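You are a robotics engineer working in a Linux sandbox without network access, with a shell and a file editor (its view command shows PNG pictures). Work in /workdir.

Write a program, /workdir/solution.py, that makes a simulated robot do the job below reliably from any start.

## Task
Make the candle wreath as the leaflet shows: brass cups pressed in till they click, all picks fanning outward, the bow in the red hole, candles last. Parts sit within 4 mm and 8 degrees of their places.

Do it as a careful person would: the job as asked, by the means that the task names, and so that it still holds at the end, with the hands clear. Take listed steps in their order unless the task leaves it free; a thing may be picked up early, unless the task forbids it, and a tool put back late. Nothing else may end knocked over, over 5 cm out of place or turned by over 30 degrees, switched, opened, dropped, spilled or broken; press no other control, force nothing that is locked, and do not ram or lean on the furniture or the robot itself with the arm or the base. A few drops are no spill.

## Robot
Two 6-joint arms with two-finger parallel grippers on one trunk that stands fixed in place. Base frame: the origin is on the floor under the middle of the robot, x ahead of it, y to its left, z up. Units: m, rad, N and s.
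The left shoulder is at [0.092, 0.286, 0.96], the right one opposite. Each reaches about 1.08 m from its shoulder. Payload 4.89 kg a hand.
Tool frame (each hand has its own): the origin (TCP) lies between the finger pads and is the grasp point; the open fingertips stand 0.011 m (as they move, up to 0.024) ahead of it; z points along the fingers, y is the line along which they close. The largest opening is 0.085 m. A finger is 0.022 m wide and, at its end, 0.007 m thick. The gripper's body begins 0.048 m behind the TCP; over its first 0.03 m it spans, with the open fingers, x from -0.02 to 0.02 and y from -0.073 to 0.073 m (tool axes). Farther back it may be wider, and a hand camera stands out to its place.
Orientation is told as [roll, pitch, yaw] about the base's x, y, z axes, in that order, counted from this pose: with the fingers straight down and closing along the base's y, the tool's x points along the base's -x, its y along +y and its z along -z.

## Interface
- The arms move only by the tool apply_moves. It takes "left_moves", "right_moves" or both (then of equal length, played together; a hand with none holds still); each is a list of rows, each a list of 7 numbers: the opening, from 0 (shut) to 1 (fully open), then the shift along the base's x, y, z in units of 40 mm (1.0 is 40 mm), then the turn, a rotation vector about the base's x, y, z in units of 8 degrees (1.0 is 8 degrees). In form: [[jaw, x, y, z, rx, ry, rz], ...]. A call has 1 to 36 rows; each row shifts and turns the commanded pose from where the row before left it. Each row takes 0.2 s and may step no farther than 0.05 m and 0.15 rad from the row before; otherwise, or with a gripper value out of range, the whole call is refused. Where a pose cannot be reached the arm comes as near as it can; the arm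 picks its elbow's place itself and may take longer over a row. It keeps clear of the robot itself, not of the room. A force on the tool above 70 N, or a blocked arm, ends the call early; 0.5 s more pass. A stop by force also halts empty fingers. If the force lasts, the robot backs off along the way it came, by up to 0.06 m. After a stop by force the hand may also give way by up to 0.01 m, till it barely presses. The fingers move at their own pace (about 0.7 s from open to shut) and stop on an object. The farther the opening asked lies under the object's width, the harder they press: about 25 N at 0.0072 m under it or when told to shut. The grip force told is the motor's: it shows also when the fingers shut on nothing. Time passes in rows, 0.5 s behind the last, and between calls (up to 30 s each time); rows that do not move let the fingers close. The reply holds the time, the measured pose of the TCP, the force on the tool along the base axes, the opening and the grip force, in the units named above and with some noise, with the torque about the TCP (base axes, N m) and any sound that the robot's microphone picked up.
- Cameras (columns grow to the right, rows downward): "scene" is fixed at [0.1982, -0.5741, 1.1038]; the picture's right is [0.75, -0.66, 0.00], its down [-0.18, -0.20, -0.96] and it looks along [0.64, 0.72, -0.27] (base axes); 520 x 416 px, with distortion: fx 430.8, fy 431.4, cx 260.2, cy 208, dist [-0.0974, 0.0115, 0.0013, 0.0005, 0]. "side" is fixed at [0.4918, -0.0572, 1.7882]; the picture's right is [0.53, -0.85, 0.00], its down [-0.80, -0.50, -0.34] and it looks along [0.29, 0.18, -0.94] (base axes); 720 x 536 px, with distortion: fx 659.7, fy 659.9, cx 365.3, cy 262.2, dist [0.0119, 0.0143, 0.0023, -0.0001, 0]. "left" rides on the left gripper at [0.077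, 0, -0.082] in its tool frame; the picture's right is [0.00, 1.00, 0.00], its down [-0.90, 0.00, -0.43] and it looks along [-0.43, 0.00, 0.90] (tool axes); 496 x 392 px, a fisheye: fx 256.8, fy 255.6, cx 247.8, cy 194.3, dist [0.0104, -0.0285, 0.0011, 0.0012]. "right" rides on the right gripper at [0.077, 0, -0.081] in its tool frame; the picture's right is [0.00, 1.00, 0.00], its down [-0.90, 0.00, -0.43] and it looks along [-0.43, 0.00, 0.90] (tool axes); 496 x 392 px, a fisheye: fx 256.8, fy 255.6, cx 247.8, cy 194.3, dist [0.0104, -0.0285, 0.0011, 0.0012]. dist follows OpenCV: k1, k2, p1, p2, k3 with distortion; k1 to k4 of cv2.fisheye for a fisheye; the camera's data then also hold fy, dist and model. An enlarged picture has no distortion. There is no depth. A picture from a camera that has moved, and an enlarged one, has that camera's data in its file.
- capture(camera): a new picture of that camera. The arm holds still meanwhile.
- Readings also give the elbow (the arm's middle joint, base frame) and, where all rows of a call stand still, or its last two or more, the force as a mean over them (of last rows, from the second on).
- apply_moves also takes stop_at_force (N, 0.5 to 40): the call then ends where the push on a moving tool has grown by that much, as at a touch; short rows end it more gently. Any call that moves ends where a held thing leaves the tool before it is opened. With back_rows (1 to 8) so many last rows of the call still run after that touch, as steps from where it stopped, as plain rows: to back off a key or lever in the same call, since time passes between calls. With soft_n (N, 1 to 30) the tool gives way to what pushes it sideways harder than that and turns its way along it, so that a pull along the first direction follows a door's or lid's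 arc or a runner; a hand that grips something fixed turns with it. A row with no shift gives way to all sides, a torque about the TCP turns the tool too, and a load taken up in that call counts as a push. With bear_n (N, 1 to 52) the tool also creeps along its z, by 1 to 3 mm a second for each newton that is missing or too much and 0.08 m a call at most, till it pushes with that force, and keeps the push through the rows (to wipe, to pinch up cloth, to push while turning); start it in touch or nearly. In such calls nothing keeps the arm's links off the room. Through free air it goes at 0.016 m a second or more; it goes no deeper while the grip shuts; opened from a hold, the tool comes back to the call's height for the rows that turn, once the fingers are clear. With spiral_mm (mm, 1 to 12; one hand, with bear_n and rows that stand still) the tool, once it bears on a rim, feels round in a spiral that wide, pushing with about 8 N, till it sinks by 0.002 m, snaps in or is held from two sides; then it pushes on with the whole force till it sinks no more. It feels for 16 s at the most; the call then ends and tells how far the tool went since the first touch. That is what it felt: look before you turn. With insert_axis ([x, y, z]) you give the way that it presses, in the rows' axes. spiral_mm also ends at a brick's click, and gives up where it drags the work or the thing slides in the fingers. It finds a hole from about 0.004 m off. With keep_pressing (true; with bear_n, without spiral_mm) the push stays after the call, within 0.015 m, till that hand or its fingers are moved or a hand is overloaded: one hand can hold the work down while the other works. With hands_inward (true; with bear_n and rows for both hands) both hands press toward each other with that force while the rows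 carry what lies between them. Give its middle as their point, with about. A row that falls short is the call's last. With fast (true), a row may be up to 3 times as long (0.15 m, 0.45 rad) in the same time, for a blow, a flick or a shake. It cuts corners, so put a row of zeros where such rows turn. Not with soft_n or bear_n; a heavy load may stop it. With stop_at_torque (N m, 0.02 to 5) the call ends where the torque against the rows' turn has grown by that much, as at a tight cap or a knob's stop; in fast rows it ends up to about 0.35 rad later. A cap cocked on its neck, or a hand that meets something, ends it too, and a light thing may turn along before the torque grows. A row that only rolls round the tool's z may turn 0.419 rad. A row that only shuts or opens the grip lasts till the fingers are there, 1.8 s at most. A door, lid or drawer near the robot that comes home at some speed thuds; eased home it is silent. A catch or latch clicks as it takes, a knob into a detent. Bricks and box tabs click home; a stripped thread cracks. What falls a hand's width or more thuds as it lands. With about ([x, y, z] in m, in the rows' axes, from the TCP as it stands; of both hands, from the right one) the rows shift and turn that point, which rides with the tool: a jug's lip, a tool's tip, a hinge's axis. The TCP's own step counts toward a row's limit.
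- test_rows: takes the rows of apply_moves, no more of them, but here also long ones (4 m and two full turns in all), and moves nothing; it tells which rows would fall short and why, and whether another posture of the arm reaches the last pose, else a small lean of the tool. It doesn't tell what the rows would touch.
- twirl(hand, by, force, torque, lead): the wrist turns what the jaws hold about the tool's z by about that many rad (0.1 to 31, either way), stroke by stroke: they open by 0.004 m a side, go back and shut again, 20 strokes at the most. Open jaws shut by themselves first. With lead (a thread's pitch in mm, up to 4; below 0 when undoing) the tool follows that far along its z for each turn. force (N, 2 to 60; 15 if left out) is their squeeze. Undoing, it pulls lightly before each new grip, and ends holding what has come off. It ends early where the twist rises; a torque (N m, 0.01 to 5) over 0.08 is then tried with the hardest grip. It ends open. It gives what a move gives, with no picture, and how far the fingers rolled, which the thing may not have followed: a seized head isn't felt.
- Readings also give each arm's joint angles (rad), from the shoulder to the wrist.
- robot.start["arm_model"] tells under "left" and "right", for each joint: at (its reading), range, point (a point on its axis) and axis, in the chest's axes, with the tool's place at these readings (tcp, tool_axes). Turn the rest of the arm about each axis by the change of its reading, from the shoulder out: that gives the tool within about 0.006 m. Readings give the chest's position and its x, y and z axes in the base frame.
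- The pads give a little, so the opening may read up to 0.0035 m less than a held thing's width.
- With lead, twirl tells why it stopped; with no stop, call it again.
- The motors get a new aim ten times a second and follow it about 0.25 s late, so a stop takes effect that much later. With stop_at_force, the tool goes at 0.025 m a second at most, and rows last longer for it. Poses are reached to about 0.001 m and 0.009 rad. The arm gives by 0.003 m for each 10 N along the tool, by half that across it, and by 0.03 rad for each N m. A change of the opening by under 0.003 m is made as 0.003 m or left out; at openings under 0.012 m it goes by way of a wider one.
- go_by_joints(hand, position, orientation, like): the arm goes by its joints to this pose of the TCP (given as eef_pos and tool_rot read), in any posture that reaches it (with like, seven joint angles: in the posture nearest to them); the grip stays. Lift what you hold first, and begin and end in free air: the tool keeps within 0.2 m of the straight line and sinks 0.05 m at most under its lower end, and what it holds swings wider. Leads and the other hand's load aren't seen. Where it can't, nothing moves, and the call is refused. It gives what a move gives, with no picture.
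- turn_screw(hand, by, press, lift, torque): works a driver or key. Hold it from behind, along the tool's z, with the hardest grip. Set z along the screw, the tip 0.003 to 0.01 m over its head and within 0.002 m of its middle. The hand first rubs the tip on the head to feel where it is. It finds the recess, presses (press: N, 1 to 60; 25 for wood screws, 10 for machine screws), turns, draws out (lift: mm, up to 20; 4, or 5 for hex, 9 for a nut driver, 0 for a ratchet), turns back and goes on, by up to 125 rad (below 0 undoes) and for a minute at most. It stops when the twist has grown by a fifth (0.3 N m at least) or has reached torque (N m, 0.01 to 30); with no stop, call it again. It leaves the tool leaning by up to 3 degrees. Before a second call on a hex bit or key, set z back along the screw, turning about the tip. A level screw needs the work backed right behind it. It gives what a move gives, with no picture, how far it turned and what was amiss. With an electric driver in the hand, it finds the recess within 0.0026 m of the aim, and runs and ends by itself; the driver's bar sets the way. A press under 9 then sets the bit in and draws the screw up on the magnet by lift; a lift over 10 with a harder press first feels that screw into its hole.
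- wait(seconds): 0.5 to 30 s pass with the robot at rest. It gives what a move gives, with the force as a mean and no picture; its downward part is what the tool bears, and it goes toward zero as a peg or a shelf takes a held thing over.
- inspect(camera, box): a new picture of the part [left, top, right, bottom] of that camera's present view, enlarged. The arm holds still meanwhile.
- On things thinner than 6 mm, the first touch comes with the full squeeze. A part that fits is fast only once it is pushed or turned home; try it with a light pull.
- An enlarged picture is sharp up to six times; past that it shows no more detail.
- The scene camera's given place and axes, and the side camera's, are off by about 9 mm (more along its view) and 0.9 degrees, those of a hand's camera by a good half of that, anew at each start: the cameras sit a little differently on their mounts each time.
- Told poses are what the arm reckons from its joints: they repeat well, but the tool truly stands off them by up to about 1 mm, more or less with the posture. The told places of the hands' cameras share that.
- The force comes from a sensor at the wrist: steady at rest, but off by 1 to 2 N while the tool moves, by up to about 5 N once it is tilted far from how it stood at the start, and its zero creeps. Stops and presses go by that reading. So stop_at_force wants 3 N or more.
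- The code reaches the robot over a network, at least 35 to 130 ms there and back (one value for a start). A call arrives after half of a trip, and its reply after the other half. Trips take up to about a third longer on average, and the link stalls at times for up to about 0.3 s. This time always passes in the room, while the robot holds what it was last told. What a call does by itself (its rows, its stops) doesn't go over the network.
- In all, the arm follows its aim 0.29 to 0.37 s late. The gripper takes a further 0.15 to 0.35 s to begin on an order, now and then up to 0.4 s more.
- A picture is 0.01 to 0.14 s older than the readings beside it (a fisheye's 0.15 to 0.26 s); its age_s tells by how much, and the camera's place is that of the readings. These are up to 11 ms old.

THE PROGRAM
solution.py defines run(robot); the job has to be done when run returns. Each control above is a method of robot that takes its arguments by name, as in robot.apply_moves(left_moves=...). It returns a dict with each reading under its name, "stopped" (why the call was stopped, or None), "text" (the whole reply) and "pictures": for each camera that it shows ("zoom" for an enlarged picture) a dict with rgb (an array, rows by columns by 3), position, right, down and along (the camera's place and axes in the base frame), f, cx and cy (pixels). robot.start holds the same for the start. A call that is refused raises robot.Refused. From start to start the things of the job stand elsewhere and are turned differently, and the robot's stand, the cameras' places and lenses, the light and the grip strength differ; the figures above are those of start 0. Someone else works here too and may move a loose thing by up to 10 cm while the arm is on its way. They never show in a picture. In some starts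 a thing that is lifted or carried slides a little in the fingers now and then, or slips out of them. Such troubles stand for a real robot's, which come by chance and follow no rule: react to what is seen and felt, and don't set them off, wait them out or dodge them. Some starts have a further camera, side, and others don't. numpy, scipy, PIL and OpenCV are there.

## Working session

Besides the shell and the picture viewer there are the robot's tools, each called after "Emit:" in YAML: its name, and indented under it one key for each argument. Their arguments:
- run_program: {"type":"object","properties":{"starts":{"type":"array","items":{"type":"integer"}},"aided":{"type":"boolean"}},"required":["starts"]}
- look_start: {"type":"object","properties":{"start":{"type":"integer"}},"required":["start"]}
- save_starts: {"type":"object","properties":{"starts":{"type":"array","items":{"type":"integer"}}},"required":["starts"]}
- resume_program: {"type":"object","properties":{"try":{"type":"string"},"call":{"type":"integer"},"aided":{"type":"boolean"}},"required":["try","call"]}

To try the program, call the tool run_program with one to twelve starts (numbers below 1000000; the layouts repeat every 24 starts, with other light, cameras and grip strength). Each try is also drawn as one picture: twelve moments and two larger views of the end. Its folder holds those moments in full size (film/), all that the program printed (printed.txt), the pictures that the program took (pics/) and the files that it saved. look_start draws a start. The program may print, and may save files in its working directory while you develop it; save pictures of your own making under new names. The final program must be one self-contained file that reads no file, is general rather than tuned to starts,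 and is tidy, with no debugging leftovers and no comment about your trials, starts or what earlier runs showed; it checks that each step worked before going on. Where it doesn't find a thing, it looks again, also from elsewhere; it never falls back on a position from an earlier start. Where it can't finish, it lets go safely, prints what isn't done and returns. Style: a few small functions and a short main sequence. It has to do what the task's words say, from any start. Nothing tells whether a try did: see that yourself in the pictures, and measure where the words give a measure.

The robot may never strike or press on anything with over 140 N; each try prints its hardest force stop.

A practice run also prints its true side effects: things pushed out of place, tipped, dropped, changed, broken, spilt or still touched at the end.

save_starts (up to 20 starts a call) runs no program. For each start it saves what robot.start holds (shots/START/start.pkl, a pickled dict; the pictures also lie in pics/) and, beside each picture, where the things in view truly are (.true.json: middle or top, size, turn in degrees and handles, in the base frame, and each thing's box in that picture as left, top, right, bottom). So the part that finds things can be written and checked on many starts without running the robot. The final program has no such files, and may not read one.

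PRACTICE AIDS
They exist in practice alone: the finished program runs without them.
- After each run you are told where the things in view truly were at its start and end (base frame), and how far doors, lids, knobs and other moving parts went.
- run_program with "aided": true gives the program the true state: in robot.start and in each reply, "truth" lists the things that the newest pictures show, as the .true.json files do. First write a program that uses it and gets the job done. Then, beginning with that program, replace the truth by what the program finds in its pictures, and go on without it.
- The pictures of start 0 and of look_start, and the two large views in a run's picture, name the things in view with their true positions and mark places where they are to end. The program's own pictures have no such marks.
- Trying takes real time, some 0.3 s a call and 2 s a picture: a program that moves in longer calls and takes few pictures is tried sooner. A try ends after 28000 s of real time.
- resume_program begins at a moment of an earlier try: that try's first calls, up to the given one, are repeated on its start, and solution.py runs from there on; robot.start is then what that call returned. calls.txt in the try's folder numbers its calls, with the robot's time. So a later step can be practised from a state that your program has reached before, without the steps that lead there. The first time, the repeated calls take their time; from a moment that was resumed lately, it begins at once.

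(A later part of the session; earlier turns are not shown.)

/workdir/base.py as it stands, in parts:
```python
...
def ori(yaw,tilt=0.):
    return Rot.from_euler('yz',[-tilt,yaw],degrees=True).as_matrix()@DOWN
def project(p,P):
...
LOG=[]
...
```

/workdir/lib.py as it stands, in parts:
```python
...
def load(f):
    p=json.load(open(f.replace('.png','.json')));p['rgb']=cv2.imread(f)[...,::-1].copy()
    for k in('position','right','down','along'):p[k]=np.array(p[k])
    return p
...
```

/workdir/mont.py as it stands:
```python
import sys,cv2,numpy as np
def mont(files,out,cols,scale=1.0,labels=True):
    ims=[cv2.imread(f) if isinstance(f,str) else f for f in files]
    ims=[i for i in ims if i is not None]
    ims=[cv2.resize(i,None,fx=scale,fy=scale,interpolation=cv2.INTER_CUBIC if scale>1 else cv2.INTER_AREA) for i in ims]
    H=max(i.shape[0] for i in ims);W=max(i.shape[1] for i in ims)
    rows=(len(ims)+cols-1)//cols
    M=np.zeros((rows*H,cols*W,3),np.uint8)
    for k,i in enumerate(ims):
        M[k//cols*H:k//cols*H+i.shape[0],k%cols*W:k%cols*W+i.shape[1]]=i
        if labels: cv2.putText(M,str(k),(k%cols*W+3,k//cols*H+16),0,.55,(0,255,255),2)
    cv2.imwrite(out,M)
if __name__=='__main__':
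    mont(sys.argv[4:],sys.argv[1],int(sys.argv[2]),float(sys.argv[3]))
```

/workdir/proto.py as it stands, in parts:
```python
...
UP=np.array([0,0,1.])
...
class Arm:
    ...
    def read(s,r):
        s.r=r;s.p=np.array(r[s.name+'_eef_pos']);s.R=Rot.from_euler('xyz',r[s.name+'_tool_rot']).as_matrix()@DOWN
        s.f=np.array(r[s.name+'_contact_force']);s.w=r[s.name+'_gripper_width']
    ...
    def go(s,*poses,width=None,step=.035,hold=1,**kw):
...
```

```bash
cd /workdir; sed -n 75,135p runs/007_start5/calls.txt | cut -c1-200; grep -n "willow 4" -A22 runs/007_start5/printed.txt | cut -c1-250
```

```text
75 127.1 s apply_moves
76 127.2 s inspect
77 129.4 s apply_moves
78 132.6 s apply_moves
79 132.7 s inspect
80 133.7 s apply_moves
81 135.4 s apply_moves
82 137.3 s apply_moves
83 138.5 s apply_moves
84 138.6 s inspect
85 140.9 s apply_moves
86 143.2 s apply_moves
87 143.4 s inspect
88 147.6 s apply_moves
89 151.2 s apply_moves
90 151.3 s inspect
91 153.5 s apply_moves
92 154.8 s apply_moves
93 155.0 s inspect
94 157.2 s apply_moves
95 159.7 s apply_moves
96 159.8 s inspect
97 160.8 s apply_moves
98 163.2 s apply_moves
99 164.4 s apply_moves
100 164.5 s inspect
101 165.8 s apply_moves
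102 168.0 s apply_moves
103 168.2 s inspect
104 172.8 s apply_moves
105 176.2 s apply_moves
106 176.3 s inspect
107 178.5 s apply_moves
108 179.9 s apply_moves
109 180.0 s inspect
110 182.2 s apply_moves
111 185.4 s apply_moves
112 185.5 s inspect
113 186.5 s apply_moves
114 188.8 s apply_moves
115 190.0 s apply_moves
116 190.1 s inspect
117 191.7 s apply_moves
118 193.9 s apply_moves
119 194.0 s inspect
120 197.3 s apply_moves
121 197.4 s inspect
122 199.6 s apply_moves
123 200.9 s apply_moves
124 201.1 s inspect
125 203.3 s apply_moves
126 206.0 s apply_moves
127 206.2 s inspect
128 207.1 s apply_moves
129 209.4 s apply_moves
130 210.6 s apply_moves
131 210.7 s inspect
132 212.1 s apply_moves
133 214.3 s apply_moves
134 214.4 s inspect
135 220.2 s apply_moves
66:willow 4 right 1.8 -50 -50 25
67-  l 147.6 [0.4997 0.4806 1.0287] err [-0.3  0.6 -1.3] rot [ 0.   0.  -0.2] F [-0.1 -0.2  0.4] w 0.0416   
68-  r 151.2 [ 0.8275 -0.2372  0.8941] err [-1.2  1.5 -0.8] rot [-0.1  0.   0.3] F [-1.  -0.2  0.7] w 0.0256   
69-  r 153.5 [ 0.8275 -0.2372  0.8026] err [-1.2  1.5 -0.7] rot [-0.1  0.   0.3] F [-0.4  0.   0.6] w 0.0256   
70-  r 154.8 [ 0.8276 -0.2371  0.8027] err [-1.1  1.6 -0.6] rot [-0.2 -0.1 -0.1] F [0.  0.2 1.2] w 0.014   
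71-  r 157.2 [ 0.8276 -0.2371  0.8832] err [-1.1  1.6 -1.1] rot [-0.1  0.  -0.1] F [ 0.  -0.2  0.4] w 0.014   
72-  r 159.7 [ 0.795  -0.0132  0.8584] err [-0.7  2.5 -0.9] rot [ 0.2 -0.1  0.2] F [-0.6  0.5  0.5] w 0.014   
73-  r 160.8 [ 0.7943 -0.0139  0.8285] err [-1.4  1.8 -0.8] rot [ 0.2 -0.1  0.2] F [-0.4 -0.4  0.7] w 0.014   
74-  r 163.2 [ 0.7946 -0.0132  0.8084] err [-1.1  2.5  5.1] rot [ 0.  -0.2  0.2] F [-0.5  0.   1.4] w 0.014 {'stop_at_force': 8} stopped in row 7 (right hand): the force on the tool changed by as much as was asked; the commanded pose now lies on the 
75-   depth -0.9
76-  r 164.4 [ 0.7946 -0.0134  0.8084] err [ 0.  -0.2  0. ] rot [-0.  -0.1  0.1] F [-0.4 -0.3  0.8] w 0.014   
77-  r 165.8 [ 0.7946 -0.0134  0.8085] err [ 0.  -0.2  0.1] rot [-0.  -0.1  0.1] F [-0.3 -0.3  1. ] w 0.0264   
78-  r 168.0 [ 0.7959 -0.0166  0.8949] err [ 0.2 -0.9 -0. ] rot [-0.  -0.1  0.1] F [-0.3  0.3  0.3] w 0.0264   
79-   truth willow pick [0.8, -0.054, 0.774] -90.0 7 [0.743, 0.804] want -90.0
80-willow 9 left 1.9 80 12 20
81-  r 172.8 [ 0.5    -0.4797  1.0287] err [ 0.   0.3 -1.3] rot [-0.  -0.1 -0.3] F [0.7 0.3 0.1] w 0.0264   
82-  l 176.2 [0.8349 0.3916 0.8945] err [ 0.4  0.5 -1.1] rot [ 0.   0.2 -0.1] F [-2.1  0.   1.8] w 0.0256   
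83-  l 178.5 [0.8344 0.3917 0.8033] err [-0.1  0.6 -0.6] rot [ 0.   0.2 -0.1] F [-1.8  0.3  1.9] w 0.0256   
84-  l 179.9 [0.8344 0.3917 0.8034] err [-0.1  0.6 -0.5] rot [ 0.   0.2 -0.1] F [-1.7  0.5  2. ] w 0.014   
85-  l 182.2 [0.8349 0.3918 0.8841] err [ 0.4  0.7 -0.8] rot [ 0.   0.1 -0.1] F [-1.5  0.3  1. ] w 0.014   
86-  l 185.4 [0.8836 0.1128 0.8583] err [-0.3  0.7 -1.6] rot [-0.1 -0.1 -0. ] F [-0.8  0.7  1.6] w 0.014   
87-  l 186.5 [0.8836 0.1126 0.8291] err [-0.3  0.5 -0.8] rot [-0.1 -0.1 -0. ] F [-1.4  0.2  1.5] w 0.014   
88-  l 188.8 [0.8843 0.1116 0.8092] err [ 0.4 -0.5  5.3] rot [-0.1 -0.3 -0.2] F [ 1.1 -1.1  3. ] w 0.014 {'stop_at_force': 8} stopped in row 7 (left hand): the force on the tool changed by as much as was asked; the commanded pose now lies on the row'
```

```bash
cd /workdir; cut -c1-260 runs/006_start3/printed.txt | tail -70
```

```text
l 83.9 [0.7983 0.1195 0.821 ] err [0.2 0.5 0.4] rot [-0.38  0.09 -0.43] F [-0.4 -0.2 -0.2] w 0.014 39.8 stop None
l 85.2 [0.7981 0.1189 0.8187] err [-0.  -0.1  0.1] rot [ 0.07 -0.04  0.1 ] F [-0.3 -0.6  0. ] w 0.014 39.8 stop None
l 86.4 [0.7982 0.1189 0.8164] err [ 0.1 -0.1 -0.2] rot [ 0.02 -0.14  0.08] F [ 0.2 -0.3  1.3] w 0.014 40.0 stop None
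l 87.7 [0.7988 0.1191 0.8143] err [ 0.7  0.1 -0.3] rot [ 0.09 -0.25  0.07] F [ 1.8  0.9 -0.3] w 0.014 39.3 stop None
l 89.0 [0.7986 0.1187 0.813 ] err [ 0.5 -0.3  0.4] rot [ 0.02 -0.01  0.1 ] F [3.4 0.5 0.6] w 0.014 39.6 stop None
l 90.2 [0.7985 0.1191 0.8104] err [ 0.4  0.1 -0.2] rot [-0.08  0.04  0.1 ] F [ 3.1 -0.4  0.5] w 0.014 40.3 stop None
l 91.5 [0.7979 0.1187 0.8096] err [-0.2 -0.3  1. ] rot [ 0.07 -0.04 -0.41] F [ 5.5 -1.   1.1] w 0.014 39.8 stop None
l 92.7 [0.7983 0.1191 0.8059] err [ 0.2  0.1 -0.7] rot [-0.22  0.26  0.12] F [ 3.8 -0.1  0.7] w 0.014 40.2 stop None
l 94.0 [0.7979 0.1188 0.8058] err [-0.2 -0.2  1.2] rot [ 0.24 -0.33  0.07] F [ 3.3 -1.4  4.2] w 0.014 39.5 stop None
l 95.2 [0.7983 0.1189 0.8058] err [ 0.2 -0.1  3.2] rot [0.01 0.19 0.02] F [ 0.9  0.1 10.1] w 0.014 39.6 stop None
l 96.5 [0.7981 0.1187 0.8057] err [-0.  -0.3  5.1] rot [ 0.02 -0.01 -0.01] F [ 1.2 -0.8 18.5] w 0.014 39.2 stop None
l 97.8 [0.7981 0.1182 0.8042] err [-0.  -0.8  5.6] rot [-0.03 -0.11  0.08] F [-1.2 -0.1 29.5] w 0.014 40.4 stop None
l 99.1 [0.7983 0.1184 0.7985] err [ 0.2 -0.6  1.9] rot [-0.03 -0.11 -0.03] F [-3.1  0.7 33.1] w 0.014 39.7 stop None
l 100.4 [0.7981 0.1187 0.7985] err [ -0.   -0.3 -10.1] rot [-0.26 -0.05 -0.04] F [ 4.  -3.3 14.9] w 0.014 40.2 stop None
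l 102.5 [0.7981 0.1186 0.7985] err [ 0.  -0.1  0. ] rot [ 0.1  -0.06  0.  ] F [-0.3  0.2  0.1] w 0.0284 0.0 stop None
l 103.9 [0.7963 0.121  0.8715] err [-1.8  2.4 -7. ] rot [0.21 0.59 0.05] F [ 0.5  0.  -0.5] w 0.0284 0.0 stop None
shot done
l 107.7 [0.4995 0.45   1.05  ] err [-0.5  0.   0. ] rot [-0.   -0.11 -0.17] F [ 0.3 -0.4  0. ] w 0.0284 0.1 stop None
r 111.1 [ 0.6597 -0.0492  1.0798] err [-0.3  0.8 -0.2] rot [0.   0.11 0.  ] F [0.1 0.4 0.1] w 0.0852 0.1 stop None
shot find
ring [0.79285952 0.02477161 0.7614123  3.14449119]
r 113.5 [ 7.235e-01 -8.000e-04  8.851e-01] err [-0.1 -0.4  0.4] rot [ 0.24  0.06 -0.15] F [-0.5  1.2 -1.7] w 0.0852 0.0 stop None
shot ring
r 117.0 [0.7974 0.0132 0.9325] err [ 0.4 -0.2 -0.7] rot [0.07 0.15 0.24] F [-0.2  0.2 -0.3] w 0.0852 0.0 stop None
shot ring
r 120.4 [0.7937 0.0253 0.9333] err [  5.  -10.8   0.1] rot [-1.100e-01  6.000e-02 -9.238e+01] F [-0.6  0.7 -0.6] w 0.0852 0.0 stop None
   TEXT ['right hand out of reach, approached as far as the arm can: row 13 (row 13: joint 6 at its end (1 is at the shoulder); short by 0.0 m and 0.105 rad)']
shot ring
r 121.3 [0.7937 0.0253 0.9334] err [ -4.1   0.5 -77.9] rot [ -14.33   -2.21 -161.91] F [-0.6  0.9 -0.5] w 0.0852 0.0 stop None
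   TEXT ['right hand out of reach, approached as far as the arm can: row 1 (row 1: joint 6 at its end (1 is at the shoulder); short by 0.003 m and 0.122 rad)']
shot ring
calib [0.7994, 0.0249, 0.7641, 3.1432, -0.0028, 0.0002, -0.0011, -0.0134, 0.0061, 0.0019, 0.0962] 0.331 [13, 15, 14, 14]
calib [0.7992, 0.0249, 0.7645, 3.1454, -0.003, 0.0003, 0.0016, -0.0123, 0.0072, -0.0001, 0.095] 0.349 [11, 15, 14, 14]
r 129.1 [ 0.9205 -0.1498  0.9118] err [0.4 0.6 0.4] rot [-0.01  0.02  0.28] F [-0.2  1.  -1.5] w 0.0368 0.1 stop None
shot src
r 130.4 [ 0.9204 -0.1498  0.851 ] err [ 0.3  0.6 -0.4] rot [-0.1  -0.02 -0.11] F [ 0.1  0.6 -1.3] w 0.0368 0.2 stop None
r 131.4 [ 0.9197 -0.1508  0.8219] err [-0.4 -0.4  0.5] rot [-0.1  -0.02 -0.11] F [-0.5  0.7 -1.1] w 0.0368 0.0 stop None
r 132.5 [ 0.9202 -0.1499  0.821 ] err [ 0.1  0.5 -0.4] rot [-0.1  -0.02  0.35] F [-0.8  1.6 -0.1] w 0.0368 0.0 stop None
r 133.8 [ 0.9202 -0.1499  0.821 ] err [0. 0. 0.] rot [0. 0. 0.] F [-0.5  1.4 -0.6] w 0.0208 39.4 stop None
r 134.8 [ 0.9202 -0.1499  0.821 ] err [0. 0. 0.] rot [0. 0. 0.] F [-0.5  1.6 -0.8] w 0.0208 39.3 stop None
shot held
r 136.0 [ 0.92   -0.1498  0.825 ] err [-0.2  0.1  0. ] rot [0. 0. 0.] F [-1.1  1.  -1.6] w 0.0208 40.1 stop None
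r 137.1 [ 0.92   -0.1499  0.8287] err [ 0.  -0.1 -0.3] rot [0. 0. 0.] F [-0.3  0.5 -2.4] w 0.0208 39.3 stop None
r 138.1 [ 0.9202 -0.1499  0.8327] err [0.2 0.  0. ] rot [0. 0. 0.] F [-0.4  1.4 -2.3] w 0.0208 39.5 stop None
r 139.2 [ 0.92   -0.1498  0.8365] err [-0.2  0.1 -0.2] rot [0. 0. 0.] F [ 0.   0.9 -2. ] w 0.0208 39.9 stop None
r 140.2 [ 0.9202 -0.1498  0.8405] err [0.2 0.  0. ] rot [0. 0. 0.] F [-0.3  0.8 -1.8] w 0.0208 39.9 stop None
r 141.7 [ 0.9202 -0.1506  0.9212] err [ 0.  -0.8  0.7] rot [0. 0. 0.] F [-0.2  1.5 -1.7] w 0.0208 39.8 stop None
r 144.3 [0.7583 0.1111 0.9257] err [0.5 0.3 0.3] rot [ 0.13  0.25 -0.19] F [-0.5  0.7 -2.1] w 0.0208 40.1 stop None
r 145.6 [0.7572 0.1107 0.8901] err [-0.6 -0.1 -0.3] rot [-0.11 -0.14 -0.25] F [-0.1  1.  -1.6] w 0.0208 39.9 stop None
shot held
r 146.7 [0.758  0.1103 0.8718] err [ 0.2 -0.5  0.4] rot [-0.11 -0.14  0.21] F [-0.4  0.1 -1.7] w 0.0208 40.1 stop None
r 147.8 [0.7584 0.1111 0.8718] err [0.6 0.3 0.4] rot [0.13 0.25 0.26] F [-0.9  1.1 -2. ] w 0.0208 40.2 stop None
r 149.0 [0.757  0.1107 0.8674] err [-0.8 -0.1 -0. ] rot [ 0.36 -0.4  -0.19] F [ 0.2  1.3 -1.8] w 0.0208 39.7 stop None
r 150.3 [0.7579 0.1102 0.8653] err [ 0.1 -0.6 -0.1] rot [-0.11 -0.14 -0.25] F [ 0.2  1.  -1.5] w 0.0208 40.5 stop None
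r 151.6 [0.7584 0.1113 0.8634] err [ 0.6  0.5 -0. ] rot [0.18 0.27 0.35] F [ 0.   1.  -0.5] w 0.0208 39.7 stop None
r 152.8 [0.7582 0.111  0.8617] err [0.4 0.2 0.3] rot [-0.21 -0.18 -0.24] F [ 0.2  2.9 -0.4] w 0.0208 39.9 stop None
r 154.1 [0.7578 0.1109 0.859 ] err [ 0.   0.1 -0.4] rot [ 0.22 -0.14  0.3 ] F [ 3.1  2.6 -0.2] w 0.0208 39.8 stop None
r 155.3 [0.7579 0.1105 0.8572] err [ 0.1 -0.3 -0.2] rot [ 0.21 -0.27 -0.24] F [ 2.1  4.  -0.3] w 0.0208 40.1 stop None
r 156.6 [0.7582 0.1113 0.8559] err [0.4 0.5 0.5] rot [-0.3   0.22 -0.33] F [2.4 2.8 0.1] w 0.0208 39.8 stop None
r 157.9 [0.7574 0.1104 0.8533] err [-0.4 -0.4 -0.1] rot [ 0.28 -0.    0.35] F [3.8 2.9 0. ] w 0.0208 39.6 stop None
r 159.1 [0.7578 0.1109 0.8511] err [ 0.   0.1 -0.3] rot [-0.39  0.3   0.39] F [ 1.5  3.1 -0.6] w 0.0208 39.9 stop None
r 160.4 [0.7577 0.1106 0.849 ] err [-0.1 -0.2 -0.4] rot [-0.01  0.02 -0.29] F [0.8 3.7 0.3] w 0.0208 39.8 stop None
r 161.6 [0.7575 0.111  0.849 ] err [-0.3  0.2  1.6] rot [-0.21 -0.18 -0.35] F [1.7 2.  2. ] w 0.0208 39.6 stop None
r 162.9 [0.7577 0.1108 0.8488] err [-0.1  0.   3.4] rot [-0.01  0.02  0.17] F [-0.1  0.1  8.6] w 0.0208 40.3 stop None
r 164.2 [0.7578 0.1109 0.8486] err [0.  0.1 5.2] rot [ 0.13 -0.05  0.27] F [-1.4 -0.3 16.7] w 0.0208 39.3 stop None
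r 165.4 [0.7582 0.1112 0.8487] err [0.4 0.4 7.3] rot [ 0.17 -0.16 -0.36] F [-2.8 -1.1 27. ] w 0.0208 39.8 stop None
r 166.7 [0.7581 0.111  0.8484] err [0.3 0.2 9. ] rot [ 0.55 -1.06  0.07] F [-1.5  0.  41.1] w 0.0208 39.5 stop None
r 168.8 [0.758  0.1108 0.8487] err [-0.1 -0.2  0.3] rot [ 0.04 -0.11 -0.  ] F [-0.7  0.4 -1.7] w 0.0364 0.0 stop None
r 170.2 [0.7568 0.1104 0.9024] err [ -1.2  -0.4 -26.3] rot [-0.85  1.58 -0.01] F [-0.4  0.8 -1.8] w 0.0364 0.2 stop None
shot done
```

```bash
cd /workdir; cat > e3.py <<'EOF'
def scene(robot,P,half=14,tag='scene'):
    c=robot.capture(camera='scene')['pictures']['scene'] if not hasattr(scene,'c') else scene.c
    scene.c=c
    u=project(c,P);r=robot.inspect(camera='scene',box=[int(u[0]-half*1.25),int(u[1]-half),int(u[0]+half*1.25),int(u[1]+half)])
    LOG.append(dict(r['pictures']['zoom'],tag=tag))
    for t in r.get('truth') or []:
        if np.linalg.norm(np.array(t['centre'])[:2]-[.8,-.054])<.02:print('   TRUTH',tag,t)
def run(robot):
  try:
    h=Arm.__new__(Arm);h.robot=robot;h.name='right';h.side=-1;h.jaw=0;h.read(robot.start);h.cmd=h.p;h.yaw,h.tilt=-50,25;h.C=ori(-50,25);h.m=np.zeros(6)
    P=np.array([.8,-.03,.785]);p0=h.p.copy()
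    scene(robot,P,35,'held')
    h.go((p0+UP*.001,),hold=3)
    for d in([1,0,0],[-1,0,0],[0,1,0],[0,-1,0]):
        for s in(.001,.002,.003):
            h.go((p0+UP*.001+np.array(d)*s,),hold=3)
        h.go((p0+UP*.001,),hold=3)
    h.go((p0+UP*.022,),hold=3)
    scene(robot,P,35,'out')
    h.go((p0+UP*.002,),hold=3,step=.004)
    h.go(hold=12,bear_n=22,insert_axis=[0,0,-1]) if 0 else None
    for dz in(.002,.004,.006):h.go((p0-UP*dz,),hold=5)
    scene(robot,P,35,'pressed')
    h.go((p0+UP*.003,),hold=3)
    h.go((p0-UP*.001,),hold=3)
    h.go(width=.026);scene(robot,P,35,'open')
    h.go((p0+UP*.06,));scene(robot,P,35,'free')
    top=np.array([.8,-.0225,.764+.037+.024])
    h.go((top+UP*.03,-50,0),width=0)
    h.go((top+UP*.006,))
    for dz in(.002,0,-.002,-.004,-.006,-.008,-.011,-.014):
        h.go((top+UP*dz,),hold=3)
    scene(robot,P,35,'top pressed')
    h.go((top+UP*.04,));scene(robot,P,35,'after')
  finally:pickle.dump(LOG,open('log.pkl','wb'))
EOF
cat base.py ring.py proto.py e3.py > solution.py
```

```text
(no output)
```

Emit:
resume_program:
  try: "007_start5"
  call: 100
  aided: true

```text
start 5: the program ran to its end; ended at 225 s after 45 calls; force stops 0; side effects: none; picture: runs/008_start5/film.png
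truly, at the start (base frame, m): dinner candle middle [0.925, -0.099, 0.79], turned -90.0 degrees; dinner candle middle [0.925, -0.15, 0.79], turned -90.0 degrees; dinner candle middle [0.925, -0.201, 0.79], turned -90.0 degrees; willow pick middle [0.835, 0.426, 0.769], turned 90.0 degrees; willow pick middle [0.833, -0.275, 0.769], turned -90.0 degrees; willow pick middle [0.671, 0.425, 0.769], turned 90.0 degrees; bud pick middle [0.67, -0.276, 0.769], turned -90.0 degrees; bud pick middle [0.67, -0.155, 0.769], turned -90.0 degrees; bud pick middle [0.752, 0.305, 0.769], turned 90.0 degrees; fern pick middle [0.752, -0.156, 0.769], turned -90.0 degrees; fern pick middle [0.752, -0.275, 0.769], turned -90.0 degrees; fern pick middle [0.67, 0.306, 0.769], turned 90.0 degrees; berry pick middle [0.833, -0.156, 0.769], turned -90.0 degrees; berry pick middle [0.753, 0.426, 0.769], turned 90.0 degrees; berry pick middle [0.835, 0.306, 0.769], turned 90.0 degrees; bow pick middle [0.925, -0.286, 0.777], turned -90.0 degrees
truly, at the end (base frame, m): dinner candle middle [0.925, -0.099, 0.79], turned -90.0 degrees; dinner candle middle [0.925, -0.15, 0.79], turned -90.0 degrees; dinner candle middle [0.925, -0.201, 0.79], turned -90.0 degrees; willow pick middle [0.835, 0.426, 0.769], turned 90.0 degrees; willow pick middle [0.799, -0.054, 0.773], turned -91.0 degrees; willow pick middle [0.671, 0.426, 0.769], turned 90.0 degrees; bud pick middle [0.67, -0.275, 0.769], turned -90.0 degrees; bud pick middle [0.67, -0.155, 0.769], turned -90.0 degrees; bud pick middle [0.752, 0.306, 0.769], turned 90.0 degrees; fern pick middle [0.752, -0.155, 0.769], turned -90.0 degrees; fern pick middle [0.752, -0.275, 0.769], turned -90.0 degrees; fern pick middle [0.67, 0.306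, 0.769], turned 90.0 degrees; berry pick middle [0.833, -0.155, 0.769], turned -90.0 degrees; berry pick middle [0.753, 0.426, 0.769], turned 90.0 degrees; berry pick middle [0.835, 0.306, 0.769], turned 90.0 degrees; bow pick middle [0.925, -0.286, 0.777], turned -90.0 degrees
  -0.4  8.1] w 0.014   
  r 201.8 [ 0.795  -0.0131  0.8079] err [0.2 0.6 5.5] rot [-0.2 -0.5  0.1] F [-2.2 -0.6 11.3] w 0.014   
   TRUTH pressed {'name': 'willow pick', 'centre': [0.8, -0.052, 0.776], 'size': [0.08, 0.042, 0.051], 'yaw': -90.0, 'tilt': 2, 'foot_top_z': [0.749, 0.802]}
  r 203.5 [ 0.7942 -0.0136  0.8111] err [-0.6  0.1 -0.3] rot [-0.  -0.1  0.1] F [-0.3 -0.2  0.8] w 0.014   
  r 205.1 [ 0.7943 -0.0137  0.8083] err [-0.5  0.   0.9] rot [-0.1 -0.2  0.1] F [-0.6 -0.1  3.3] w 0.014   
  r 206.5 [ 0.7942 -0.0137  0.8074] err [-0.6  0.   0. ] rot [-0.1 -0.2  0.1] F [-1.  -0.2  1. ] w 0.0264   
   TRUTH open {'name': 'willow pick', 'centre': [0.799, -0.054, 0.773], 'size': [0.08, 0.042, 0.051], 'yaw': -90.0, 'tilt': 8, 'foot_top_z': [0.743, 0.804]}
  r 208.0 [ 0.7945 -0.0138  0.8681] err [-0.3 -0.1 -0.3] rot [-0.1 -0.2  0.1] F [-0.5 -0.1  0.5] w 0.0264   
   TRUTH free {'name': 'willow pick', 'centre': [0.799, -0.054, 0.773], 'size': [0.08, 0.042, 0.051], 'yaw': -90.0, 'tilt': 8, 'foot_top_z': [0.743, 0.804]}
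  r 209.9 [ 0.7999 -0.0223  0.8552] err [-0.1  0.2  0.2] rot [ 0.  -0.2 -0. ] F [-0.3  0.4  0.5] w 0.0   
  r 211.1 [ 0.8    -0.0224  0.8314] err [0.  0.1 0.4] rot [ 0.  -0.2  0.1] F [ 0.1 -0.3  0.4] w 0.0   
  r 212.7 [ 0.8002 -0.0223  0.8273] err [0.2 0.2 0.3] rot [ 0.  -0.2  0.1] F [-0.3 -0.4  0.9] w 0.0   
  r 214.2 [ 0.7999 -0.0222  0.8263] err [-0.1  0.3  1.3] rot [ 0.  -0.2  0.1] F [-0.1  0.3  3.1] w 0.0   
  r 215.8 [ 0.8001 -0.0219  0.8262] err [0.1 0.6 3.2] rot [ 0.1 -0.3  0.1] F [-0.2  0.6  6.5] w 0.0   
  r 217.4 [ 0.8007 -0.0218  0.8264] err [0.7 0.7 5.4] rot [ 0.1 -0.5 -0. ] F [-1.1  1.1 10. ] w 0.0   
  r 219.0 [ 0.8002 -0.0214  0.8263] err [0.2 1.1 7.3] rot [ 0.2 -0.5  0.1] F [-0.7  1.6 13.4] w 0.0   
  r 220.6 [ 0.8006 -0.0215  0.8262] err [0.6 1.  9.2] rot [ 0.2 -0.5  0.1] F [-1.4  2.1 16.6] w 0.0   
  r 222.2 [ 0.801 -0.021  0.826] err [ 1.   1.5 12. ] rot [ 0.3 -0.6  0.1] F [-2.1  2.6 21.9] w 0.0   
  r 223.7 [ 0.8009 -0.0206  0.8259] err [ 0.9  1.9 14.9] rot [ 0.4 -0.7  0.1] F [-2.3  3.5 27.4] w 0.0   
   TRUTH top pressed {'name': 'willow pick', 'centre': [0.8, -0.053, 0.774], 'size': [0.08, 0.042, 0.051], 'yaw': -91.0, 'tilt': 5, 'foot_top_z': [0.745, 0.804]}
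  r 225.2 [ 0.8    -0.0226  0.8651] err [ 0.  -0.1  0.1] rot [ 0.1 -0.2  0.1] F [ 0.1 -0.1  0.2] w 0.0   
   TRUTH after {'name': 'willow pick', 'centre': [0.799, -0.054, 0.773], 'size': [0.08, 0.042, 0.051], 'yaw': -91.0, 'tilt': 8, 'foot_top_z': [0.743, 0.804]}
```

```bash
cd /workdir; cut -c1-200 runs/008_start5/printed.txt | head -36; python3 - <<'EOF'
import pickle
from mont import mont
L=pickle.load(open('runs/008_start5/log.pkl','rb'))
print([(l['tag'],l['rgb'].shape) for l in L])
mont([l['rgb'][...,::-1].copy() for l in L],'v/a.png',4,.9)
EOF
```

```text
   TRUTH held {'name': 'willow pick', 'centre': [0.8, -0.052, 0.776], 'size': [0.08, 0.042, 0.051], 'yaw': -90.0, 'tilt': 2, 'foot_top_z': [0.749, 0.803]}
  r 166.3 [ 0.7948 -0.0136  0.8096] err [0.  0.1 0.2] rot [-0.  -0.1  0.1] F [-0.6 -0.4  1.2] w 0.014   
  r 167.9 [ 0.7952 -0.0137  0.8095] err [-0.6  0.   0.1] rot [-0.   0.1  0.2] F [-3.6  0.   1.2] w 0.014   
  r 169.5 [ 0.7956 -0.0141  0.8094] err [-1.2 -0.4  0. ] rot [-0.1  0.2  0.1] F [-3.8 -0.3  1.3] w 0.014   
  r 171.1 [ 0.7965 -0.0137  0.8096] err [-1.3  0.   0.2] rot [-0.1  0.4  0. ] F [-4.8 -1.5  0.9] w 0.014   
  r 172.6 [ 0.7954 -0.014   0.8091] err [ 0.6 -0.3 -0.3] rot [-0.2 -0.3  0.1] F [ 0.4 -1.5  1. ] w 0.014   
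  r 174.2 [ 0.7943 -0.0134  0.8095] err [0.5 0.3 0.1] rot [ 0.  -0.3  0.1] F [2.3 0.  0.5] w 0.014   
  r 175.8 [ 0.7938 -0.0136  0.8092] err [ 1.   0.1 -0.2] rot [ 0.1 -0.4  0.2] F [3.1 0.8 0.2] w 0.014   
  r 177.4 [ 0.793  -0.0131  0.8094] err [1.2 0.6 0. ] rot [-0.  -0.5  0.2] F [3.2 0.1 0.6] w 0.014   
  r 179.0 [ 0.7943 -0.0133  0.8094] err [-0.5  0.4  0. ] rot [ 0.1 -0.1  0.1] F [-0.9  0.4  0.2] w 0.014   
  r 180.5 [ 0.7946 -0.0128  0.8094] err [-0.2 -0.1  0. ] rot [-0.1  0.1  0. ] F [-2.9 -0.8  0.5] w 0.014   
  r 182.1 [ 0.7946 -0.0123  0.8093] err [-0.2 -0.6 -0.1] rot [-0.3 -0.   0. ] F [-1.8 -2.7  0.5] w 0.014   
  r 183.7 [ 0.7945 -0.0121  0.8093] err [-0.3 -1.4 -0.1] rot [-0.4 -0.  -0. ] F [-1.9 -3.2  0.5] w 0.014   
  r 185.3 [ 0.7941 -0.0134  0.8094] err [-0.7  0.3  0. ] rot [ 0.1 -0.1  0.2] F [-0.6  1.6  0.9] w 0.014   
  r 186.9 [ 0.7945 -0.0138  0.8095] err [-0.3  0.9  0.1] rot [ 0.2 -0.1  0.2] F [-1.5  2.4  0.7] w 0.014   
  r 188.4 [ 0.7952 -0.0149  0.8098] err [0.4 0.8 0.4] rot [ 0.2 -0.1  0.1] F [-0.6  3.5  0.4] w 0.014   
  r 190.0 [ 0.7953 -0.0154  0.8099] err [0.5 1.3 0.5] rot [ 0.3 -0.2  0.2] F [0.  4.1 0.2] w 0.014   
  r 191.6 [ 0.7948 -0.0138  0.8088] err [ 0.  -0.1 -0.6] rot [-0.2 -0.2  0.1] F [ 0.7 -1.6  1.3] w 0.014   
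  r 193.2 [ 0.7947 -0.0136  0.8297] err [-0.1  0.1 -0.7] rot [-0.  -0.1  0.2] F [-0.9  0.3  0.1] w 0.014   
   TRUTH out {'name': 'willow pick', 'centre': [0.8, -0.052, 0.797], 'size': [0.08, 0.042, 0.051], 'yaw': -90.0, 'tilt': 3, 'foot_top_z': [0.769, 0.824]}
  r 195.9 [ 0.7948 -0.0139  0.8103] err [ 0.  -0.2 -0.1] rot [-0.  -0.1  0.2] F [-0.2  0.1  0.6] w 0.014   
  r 197.9 [ 0.7948 -0.0137  0.8083] err [0.  0.  1.9] rot [-0.1 -0.4  0.1] F [-0.2 -0.1  4.5] w 0.014   
  r 199.9 [ 0.7949 -0.0135  0.8083] err [0.1 0.2 3.9] rot [-0.2 -0.4  0.1] F [-1.  -0.4  8.1] w 0.014   
  r 201.8 [ 0.795  -0.0131  0.8079] err [0.2 0.6 5.5] rot [-0.2 -0.5  0.1] F [-2.2 -0.6 11.3] w 0.014   
   TRUTH pressed {'name': 'willow pick', 'centre': [0.8, -0.052, 0.776], 'size': [0.08, 0.042, 0.051], 'yaw': -90.0, 'tilt': 2, 'foot_top_z': [0.749, 0.802]}
  r 203.5 [ 0.7942 -0.0136  0.8111] err [-0.6  0.1 -0.3] rot [-0.  -0.1  0.1] F [-0.3 -0.2  0.8] w 0.014   
  r 205.1 [ 0.7943 -0.0137  0.8083] err [-0.5  0.   0.9] rot [-0.1 -0.2  0.1] F [-0.6 -0.1  3.3] w 0.014   
  r 206.5 [ 0.7942 -0.0137  0.8074] err [-0.6  0.   0. ] rot [-0.1 -0.2  0.1] F [-1.  -0.2  1. ] w 0.0264   
   TRUTH open {'name': 'willow pick', 'centre': [0.799, -0.054, 0.773], 'size': [0.08, 0.042, 0.051], 'yaw': -90.0, 'tilt': 8, 'foot_top_z': [0.743, 0.804]}
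  r 208.0 [ 0.7945 -0.0138  0.8681] err [-0.3 -0.1 -0.3] rot [-0.1 -0.2  0.1] F [-0.5 -0.1  0.5] w 0.0264   
   TRUTH free {'name': 'willow pick', 'centre': [0.799, -0.054, 0.773], 'size': [0.08, 0.042, 0.051], 'yaw': -90.0, 'tilt': 8, 'foot_top_z': [0.743, 0.804]}
  r 209.9 [ 0.7999 -0.0223  0.8552] err [-0.1  0.2  0.2] rot [ 0.  -0.2 -0. ] F [-0.3  0.4  0.5] w 0.0   
  r 211.1 [ 0.8    -0.0224  0.8314] err [0.  0.1 0.4] rot [ 0.  -0.2  0.1] F [ 0.1 -0.3  0.4] w 0.0   
  r 212.7 [ 0.8002 -0.0223  0.8273] err [0.2 0.2 0.3] rot [ 0.  -0.2  0.1] F [-0.3 -0.4  0.9] w 0.0   
  r 214.2 [ 0.7999 -0.0222  0.8263] err [-0.1  0.3  1.3] rot [ 0.  -0.2  0.1] F [-0.1  0.3  3.1] w 0.0   
  r 215.8 [ 0.8001 -0.0219  0.8262] err [0.1 0.6 3.2] rot [ 0.1 -0.3  0.1] F [-0.2  0.6  6.5] w 0.0   
[('held', (417, 520, 3)), ('out', (417, 520, 3)), ('pressed', (417, 520, 3)), ('open', (417, 520, 3)), ('free', (417, 520, 3)), ('top pressed', (417, 520, 3)), ('after', (417, 520, 3))]
```

View /workdir/v/a.png

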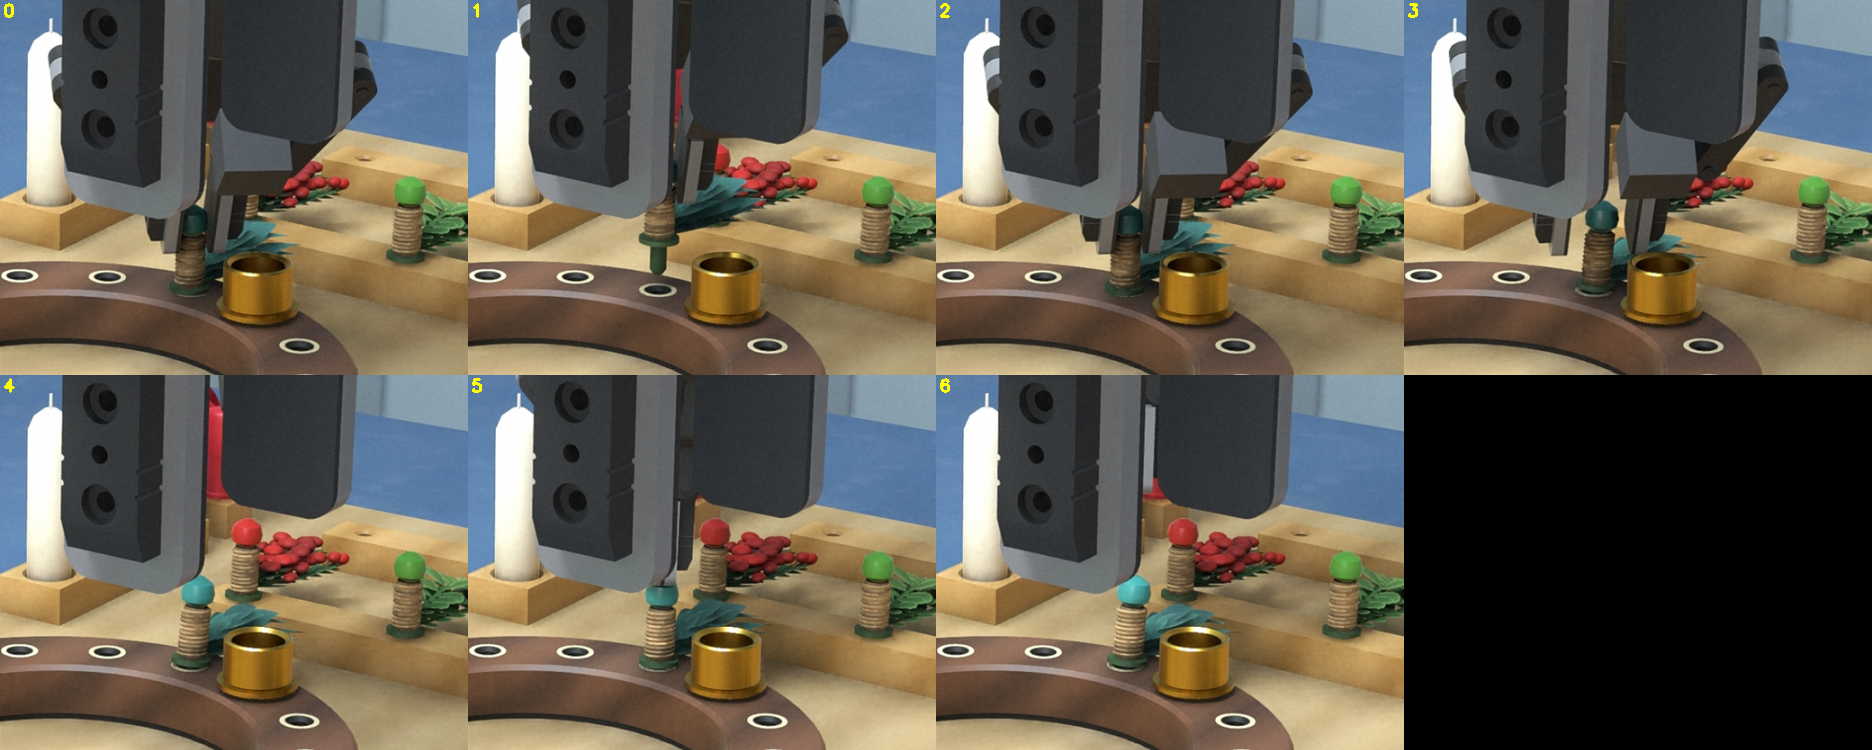

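```bash
cd /workdir; for s in 0 5 10; do echo start $s; grep -v "^  [lr] " runs/007_start$s/printed.txt | grep -A2 -E "^(willow|bud|fern|berry)" | tr '\n' ' ' | sed 's/ want \([-0-9.]*\)/ want \1\n/g' | cut -c1-150; done
cat > e3.py <<'EOF'
def scene(robot,P,half=14,tag='scene'):
    c=robot.capture(camera='scene')['pictures']['scene'] if not hasattr(scene,'c') else scene.c
    scene.c=c
    u=project(c,P);r=robot.inspect(camera='scene',box=[int(u[0]-half*1.25),int(u[1]-half),int(u[0]+half*1.25),int(u[1]+half)])
    LOG.append(dict(r['pictures']['zoom'],tag=tag))
    for t in r.get('truth') or []:
        if np.linalg.norm(np.array(t['centre'])[:2]-P[:2]-[0,-.02])<.03:print('   TRUTH',tag,r['t'],t)
def run(robot):
  try:
    h=Arm.__new__(Arm);h.robot=robot;h.name='right';h.side=-1;h.jaw=0;h.read(robot.start);h.cmd=h.p;h.yaw,h.tilt=-50,25;h.C=ori(-50,25);h.m=np.zeros(6)
    P=np.array([.8,-.03,.785]);p0=h.p.copy()
    def back(d):
        h.go((p0+[0,-.002,.0],),width=.026);h.go(width=0);h.go((p0+UP*.002,));scene(robot,P,35,'regrip')
    h.go((p0+[0,.002,.001],));h.go((p0+[0,.002,-.003],),hold=3)
    scene(robot,P,35,'held')
    h.go(width=.018);scene(robot,P,35,'inward 18')
    h.go(width=.026);scene(robot,P,35,'inward 26')
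    robot.wait(seconds=30);scene(robot,P,35,'wait')
    robot.wait(seconds=30);robot.wait(seconds=30);robot.wait(seconds=30);scene(robot,P,35,'wait')
    h.go((p0+[0,0,0],),hold=0);h.go(width=0);scene(robot,P,35,'regrip')
    a=np.array([0.8276,-0.2371,0.8027])
    h.go((p0+UP*.07,),(a+UP*.07,),(a+UP*.02,));h.go((a-UP*.004,),step=.004,stop_at_force=6)
    Q=np.array([.833,-.2425,.78]);scene(robot,Q,35,'rack held')
    h.go(width=.026);h.go((a+UP*.05,));scene(robot,Q,35,'rack free')
    robot.wait(seconds=30);scene(robot,Q,35,'rack wait')
  finally:pickle.dump(LOG,open('log.pkl','wb'))
EOF
cat base.py ring.py proto.py e3.py > solution.py
```

```text
start 0
willow 4 right 2.2 -50 -50 25 LOST [{'name': 'dinner candle', 'centre': [0.925, -0.049, 0.79], 'size': [0.021, 0.021, 0.098], 'yaw': -90.0, 'tilt': 0,
 willow 14 left 2.4 80 125 20    depth -1.0    truth willow pick [0.709, 0.216, 0.773] 135.0 9 [0.742, 0.804] want 134.9
 bud 5 right 2.2 -50 -28 25 LOST [{'name': 'dinner candle', 'centre': [0.925, -0.049, 0.79], 'size': [0.021, 0.021, 0.098], 'yaw': -90.0, 'tilt': 0, '
 bud 15 left 3.8 -50 -162 25    depth 9.4    truth bud pick [0.677, 0.176, 0.764] 155.0 33 [0.72, 0.808] want 157.4
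 fern 6 right 2.4 -50 -5 25 LOST [{'name': 'dinner candle', 'centre': [0.925, -0.049, 0.79], 'size': [0.021, 0.021, 0.098], 'yaw': -90.0, 'tilt': 0, '
 fern 1 left 2.0 -90 -158 10    depth 0.6    truth fern pick [0.681, 0.077, 0.773] -159.0 7 [0.743, 0.804] want -157.6
 berry 7 left 2.4 70 -42 25    depth -0.3    truth berry pick [0.918, 0.074, 0.773] -24.0 8 [0.742, 0.804] want -22.6
 berry 12 left 2.0 70 70 25    depth -0.7    truth berry pick [0.8, 0.254, 0.773] 91.0 8 [0.743, 0.804] want 89.9
 berry 2 left 3.3 -40 -85 30    depth 0.0    truth berry pick [0.708, 0.035, 0.773] -137.0 8 [0.742, 0.804] want -135.1
 
start 5
willow 4 right 1.8 -50 -50 25    depth -0.9    truth willow pick [0.8, -0.054, 0.774] -90.0 7 [0.743, 0.804] want -90.0
 willow 9 left 1.9 80 12 20    depth -0.7    truth willow pick [0.919, 0.125, 0.773] 23.0 8 [0.742, 0.804] want 22.5
 willow 14 left 2.5 80 125 20    depth -0.4    truth willow pick [0.709, 0.167, 0.773] 135.0 8 [0.742, 0.804] want 135.0
 bud 5 right 1.4 -60 -38 15    depth -1.4    truth bud pick [0.849, -0.044, 0.773] -69.0 7 [0.743, 0.804] want -67.5
 bud 10 left 1.4 70 25 20    depth 0.6    truth bud pick [0.891, 0.167, 0.773] 45.0 9 [0.741, 0.804] want 45.0
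 bud 15 left 4.1 -60 -172 15    depth -0.6    truth bud pick [0.681, 0.125, 0.773] 156.0 7 [0.743, 0.804] want 157.5
 fern 6 right 1.8 -50 -5 25    depth -1.3    truth fern pick [0.892, -0.016, 0.773] -45.0 9 [0.74, 0.805] want -45.0
 fern 11 left 1.5 70 48 20    depth -0.1    truth fern pick [0.848, 0.195, 0.773] 70.0 8 [0.743, 0.804] want 67.5
 fern 1 left 2.6 -90 -158 10    depth -0.6    truth fern pick [0.681, 0.027, 0.773] -158.0 7 [0.743, 0.804] want -157.5
 berry 7 left 2.4 70 -42 25    depth -0.0    truth berry pick [0.919, 0.026, 0.773] -21.0 8 [0.742, 0.804] want -22.5
 berry 12 left 2.0 70 70 25    depth -0.8    truth berry pick [0.8, 0.204, 0.773] 91.0 8 [0.743, 0.804] want 90.0
 berry 2 right 3.3 -30 -75 25    depth -0.4    truth berry pick [0.708, -0.015, 0.773] -137.0 8 [0.742, 0.804] want -135.0
 
start 10
willow 4 right 1.7 -60 -60 15    depth -0.9    truth willow pick [0.8, -0.103, 0.774] -90.0 7 [0.743, 0.804] want -90.4
 willow 9 left 1.9 80 12 20    depth 12.4    truth willow pick [0.92, 0.08, 0.765] 33.0 36 [0.72, 0.81] want 22.2
 willow 14 left 2.5 80 125 20    depth 5.4    truth willow pick [0.707, 0.119, 0.769] 136.0 24 [0.729, 0.809] want 134.7
 bud 5 right 1.4 -60 -38 15    depth -0.3    truth bud pick [0.849, -0.094, 0.773] -68.0 7 [0.743, 0.804] want -67.9
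 bud 10 left 1.5 70 25 20    depth 0.0    truth bud pick [0.891, 0.117, 0.773] 46.0 9 [0.74, 0.805] want 44.7
 bud 15 left 4.7 -60 -172 15    depth -0.7    truth bud pick [0.681, 0.075, 0.774] 156.0 7 [0.743, 0.804] want 157.2
 fern 6 right 1.5 -60 -15 15    depth -0.6    truth fern pick [0.892, -0.066, 0.773] -45.0 9 [0.74, 0.805] want -45.4
 fern 11 left 1.5 70 48 20    depth 0.3    truth fern pick [0.849, 0.144, 0.773] 69.0 7 [0.743, 0.804] want 67.2
 fern 1 right 2.4 -60 -128 15    depth -0.1    truth fern pick [0.681, -0.025, 0.773] -157.0 8 [0.742, 0.804] want -157.9
 berry 7 left 2.5 70 -42 25    depth -1.3    truth berry pick [0.92, -0.023, 0.773] -18.0 9 [0.741, 0.804] want -22.8
 berry 12 left 2.1 70 70 25    depth -0.8    truth berry pick [0.801, 0.154, 0.774] 90.0 7 [0.743, 0.804] want 89.7
 berry 2 right 2.9 -40 -85 30    depth -0.1    truth berry pick [0.708, -0.066, 0.773] -135.0 8 [0.742, 0.804] want -135.4
 
```

Emit:
resume_program:
  try: "007_start5"
  call: 100
  aided: true

```text
start 5: the program crashed; ended at 168 s after 4 calls; force stops 0; side effects: wreath willow1 is still touched; picture: runs/009_start5/film.png
truly, at the start (base frame, m): dinner candle middle [0.925, -0.099, 0.79], turned -90.0 degrees; dinner candle middle [0.925, -0.15, 0.79], turned -90.0 degrees; dinner candle middle [0.925, -0.201, 0.79], turned -90.0 degrees; willow pick middle [0.835, 0.426, 0.769], turned 90.0 degrees; willow pick middle [0.833, -0.275, 0.769], turned -90.0 degrees; willow pick middle [0.671, 0.425, 0.769], turned 90.0 degrees; bud pick middle [0.67, -0.276, 0.769], turned -90.0 degrees; bud pick middle [0.67, -0.155, 0.769], turned -90.0 degrees; bud pick middle [0.752, 0.305, 0.769], turned 90.0 degrees; fern pick middle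 [0.752, -0.156, 0.769], turned -90.0 degrees; fern pick middle [0.752, -0.275, 0.769], turned -90.0 degrees; fern pick middle [0.67, 0.306, 0.769], turned 90.0 degrees; berry pick middle [0.833, -0.156, 0.769], turned -90.0 degrees; berry pick middle [0.753, 0.426, 0.769], turned 90.0 degrees; berry pick middle [0.835, 0.306, 0.769], turned 90.0 degrees; bow pick middle [0.925, -0.286, 0.777], turned -90.0 degrees
truly, at the end (base frame, m): dinner candle middle [0.925, -0.099, 0.79], turned -90.0 degrees; dinner candle middle [0.925, -0.15, 0.79], turned -90.0 degrees; dinner candle middle [0.925, -0.201, 0.79], turned -90.0 degrees; willow pick middle [0.835, 0.426, 0.769], turned 90.0 degrees; willow pick middle [0.8, -0.051, 0.776], turned -90.0 degrees; willow pick middle [0.671, 0.426, 0.769], turned 90.0 degrees; bud pick middle [0.67, -0.275, 0.769], turned -90.0 degrees; bud pick middle [0.67, -0.155, 0.769], turned -90.0 degrees; bud pick middle [0.752, 0.306, 0.769], turned 90.0 degrees; fern pick middle [0.752, -0.155, 0.769], turned -90.0 degrees; fern pick middle [0.752, -0.275, 0.769], turned -90.0 degrees; fern pick middle [0.67, 0.306, 0.769], turned 90.0 degrees; berry pick middle [0.833, -0.155, 0.769], turned -90.0 degrees; berry pick middle [0.753, 0.426, 0.769], turned 90.0 degrees; berry pick middle [0.835, 0.306, 0.769], turned 90.0 degrees; bow pick middle [0.925, -0.286, 0.777], turned -90.0 degrees
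  r 165.7 [ 0.7946 -0.0126  0.809 ] err [-0.2 -1.  -0.5] rot [-0.3  0.   0.1] F [-1.3 -3.3  1.1] w 0.014   
  r 167.2 [ 0.7946 -0.0119  0.8081] err [-0.2 -0.3  2.6] rot [-0.2 -0.3  0.1] F [-1.8 -1.5  6.4] w 0.014   
Traceback (most recent call last):
  File "solution.py", line 291, in run
    scene(robot,P,35,'held')
    ~~~~~^^^^^^^^^^^^^^^^^^^
  File "solution.py", line 283, in scene
    if np.linalg.norm(np.array(t['centre'])[:2]-P[:2]-[0,-.02])<.03:print('   TRUTH',tag,r['t'],t)
                                                                                         ~^^^^^
KeyError: 't'
```

```bash
cd /workdir; sed -i "s/tag,r\['t'\],t)/tag,t)/" e3.py; cat base.py ring.py proto.py e3.py > solution.py
```

```text
(no output)
```

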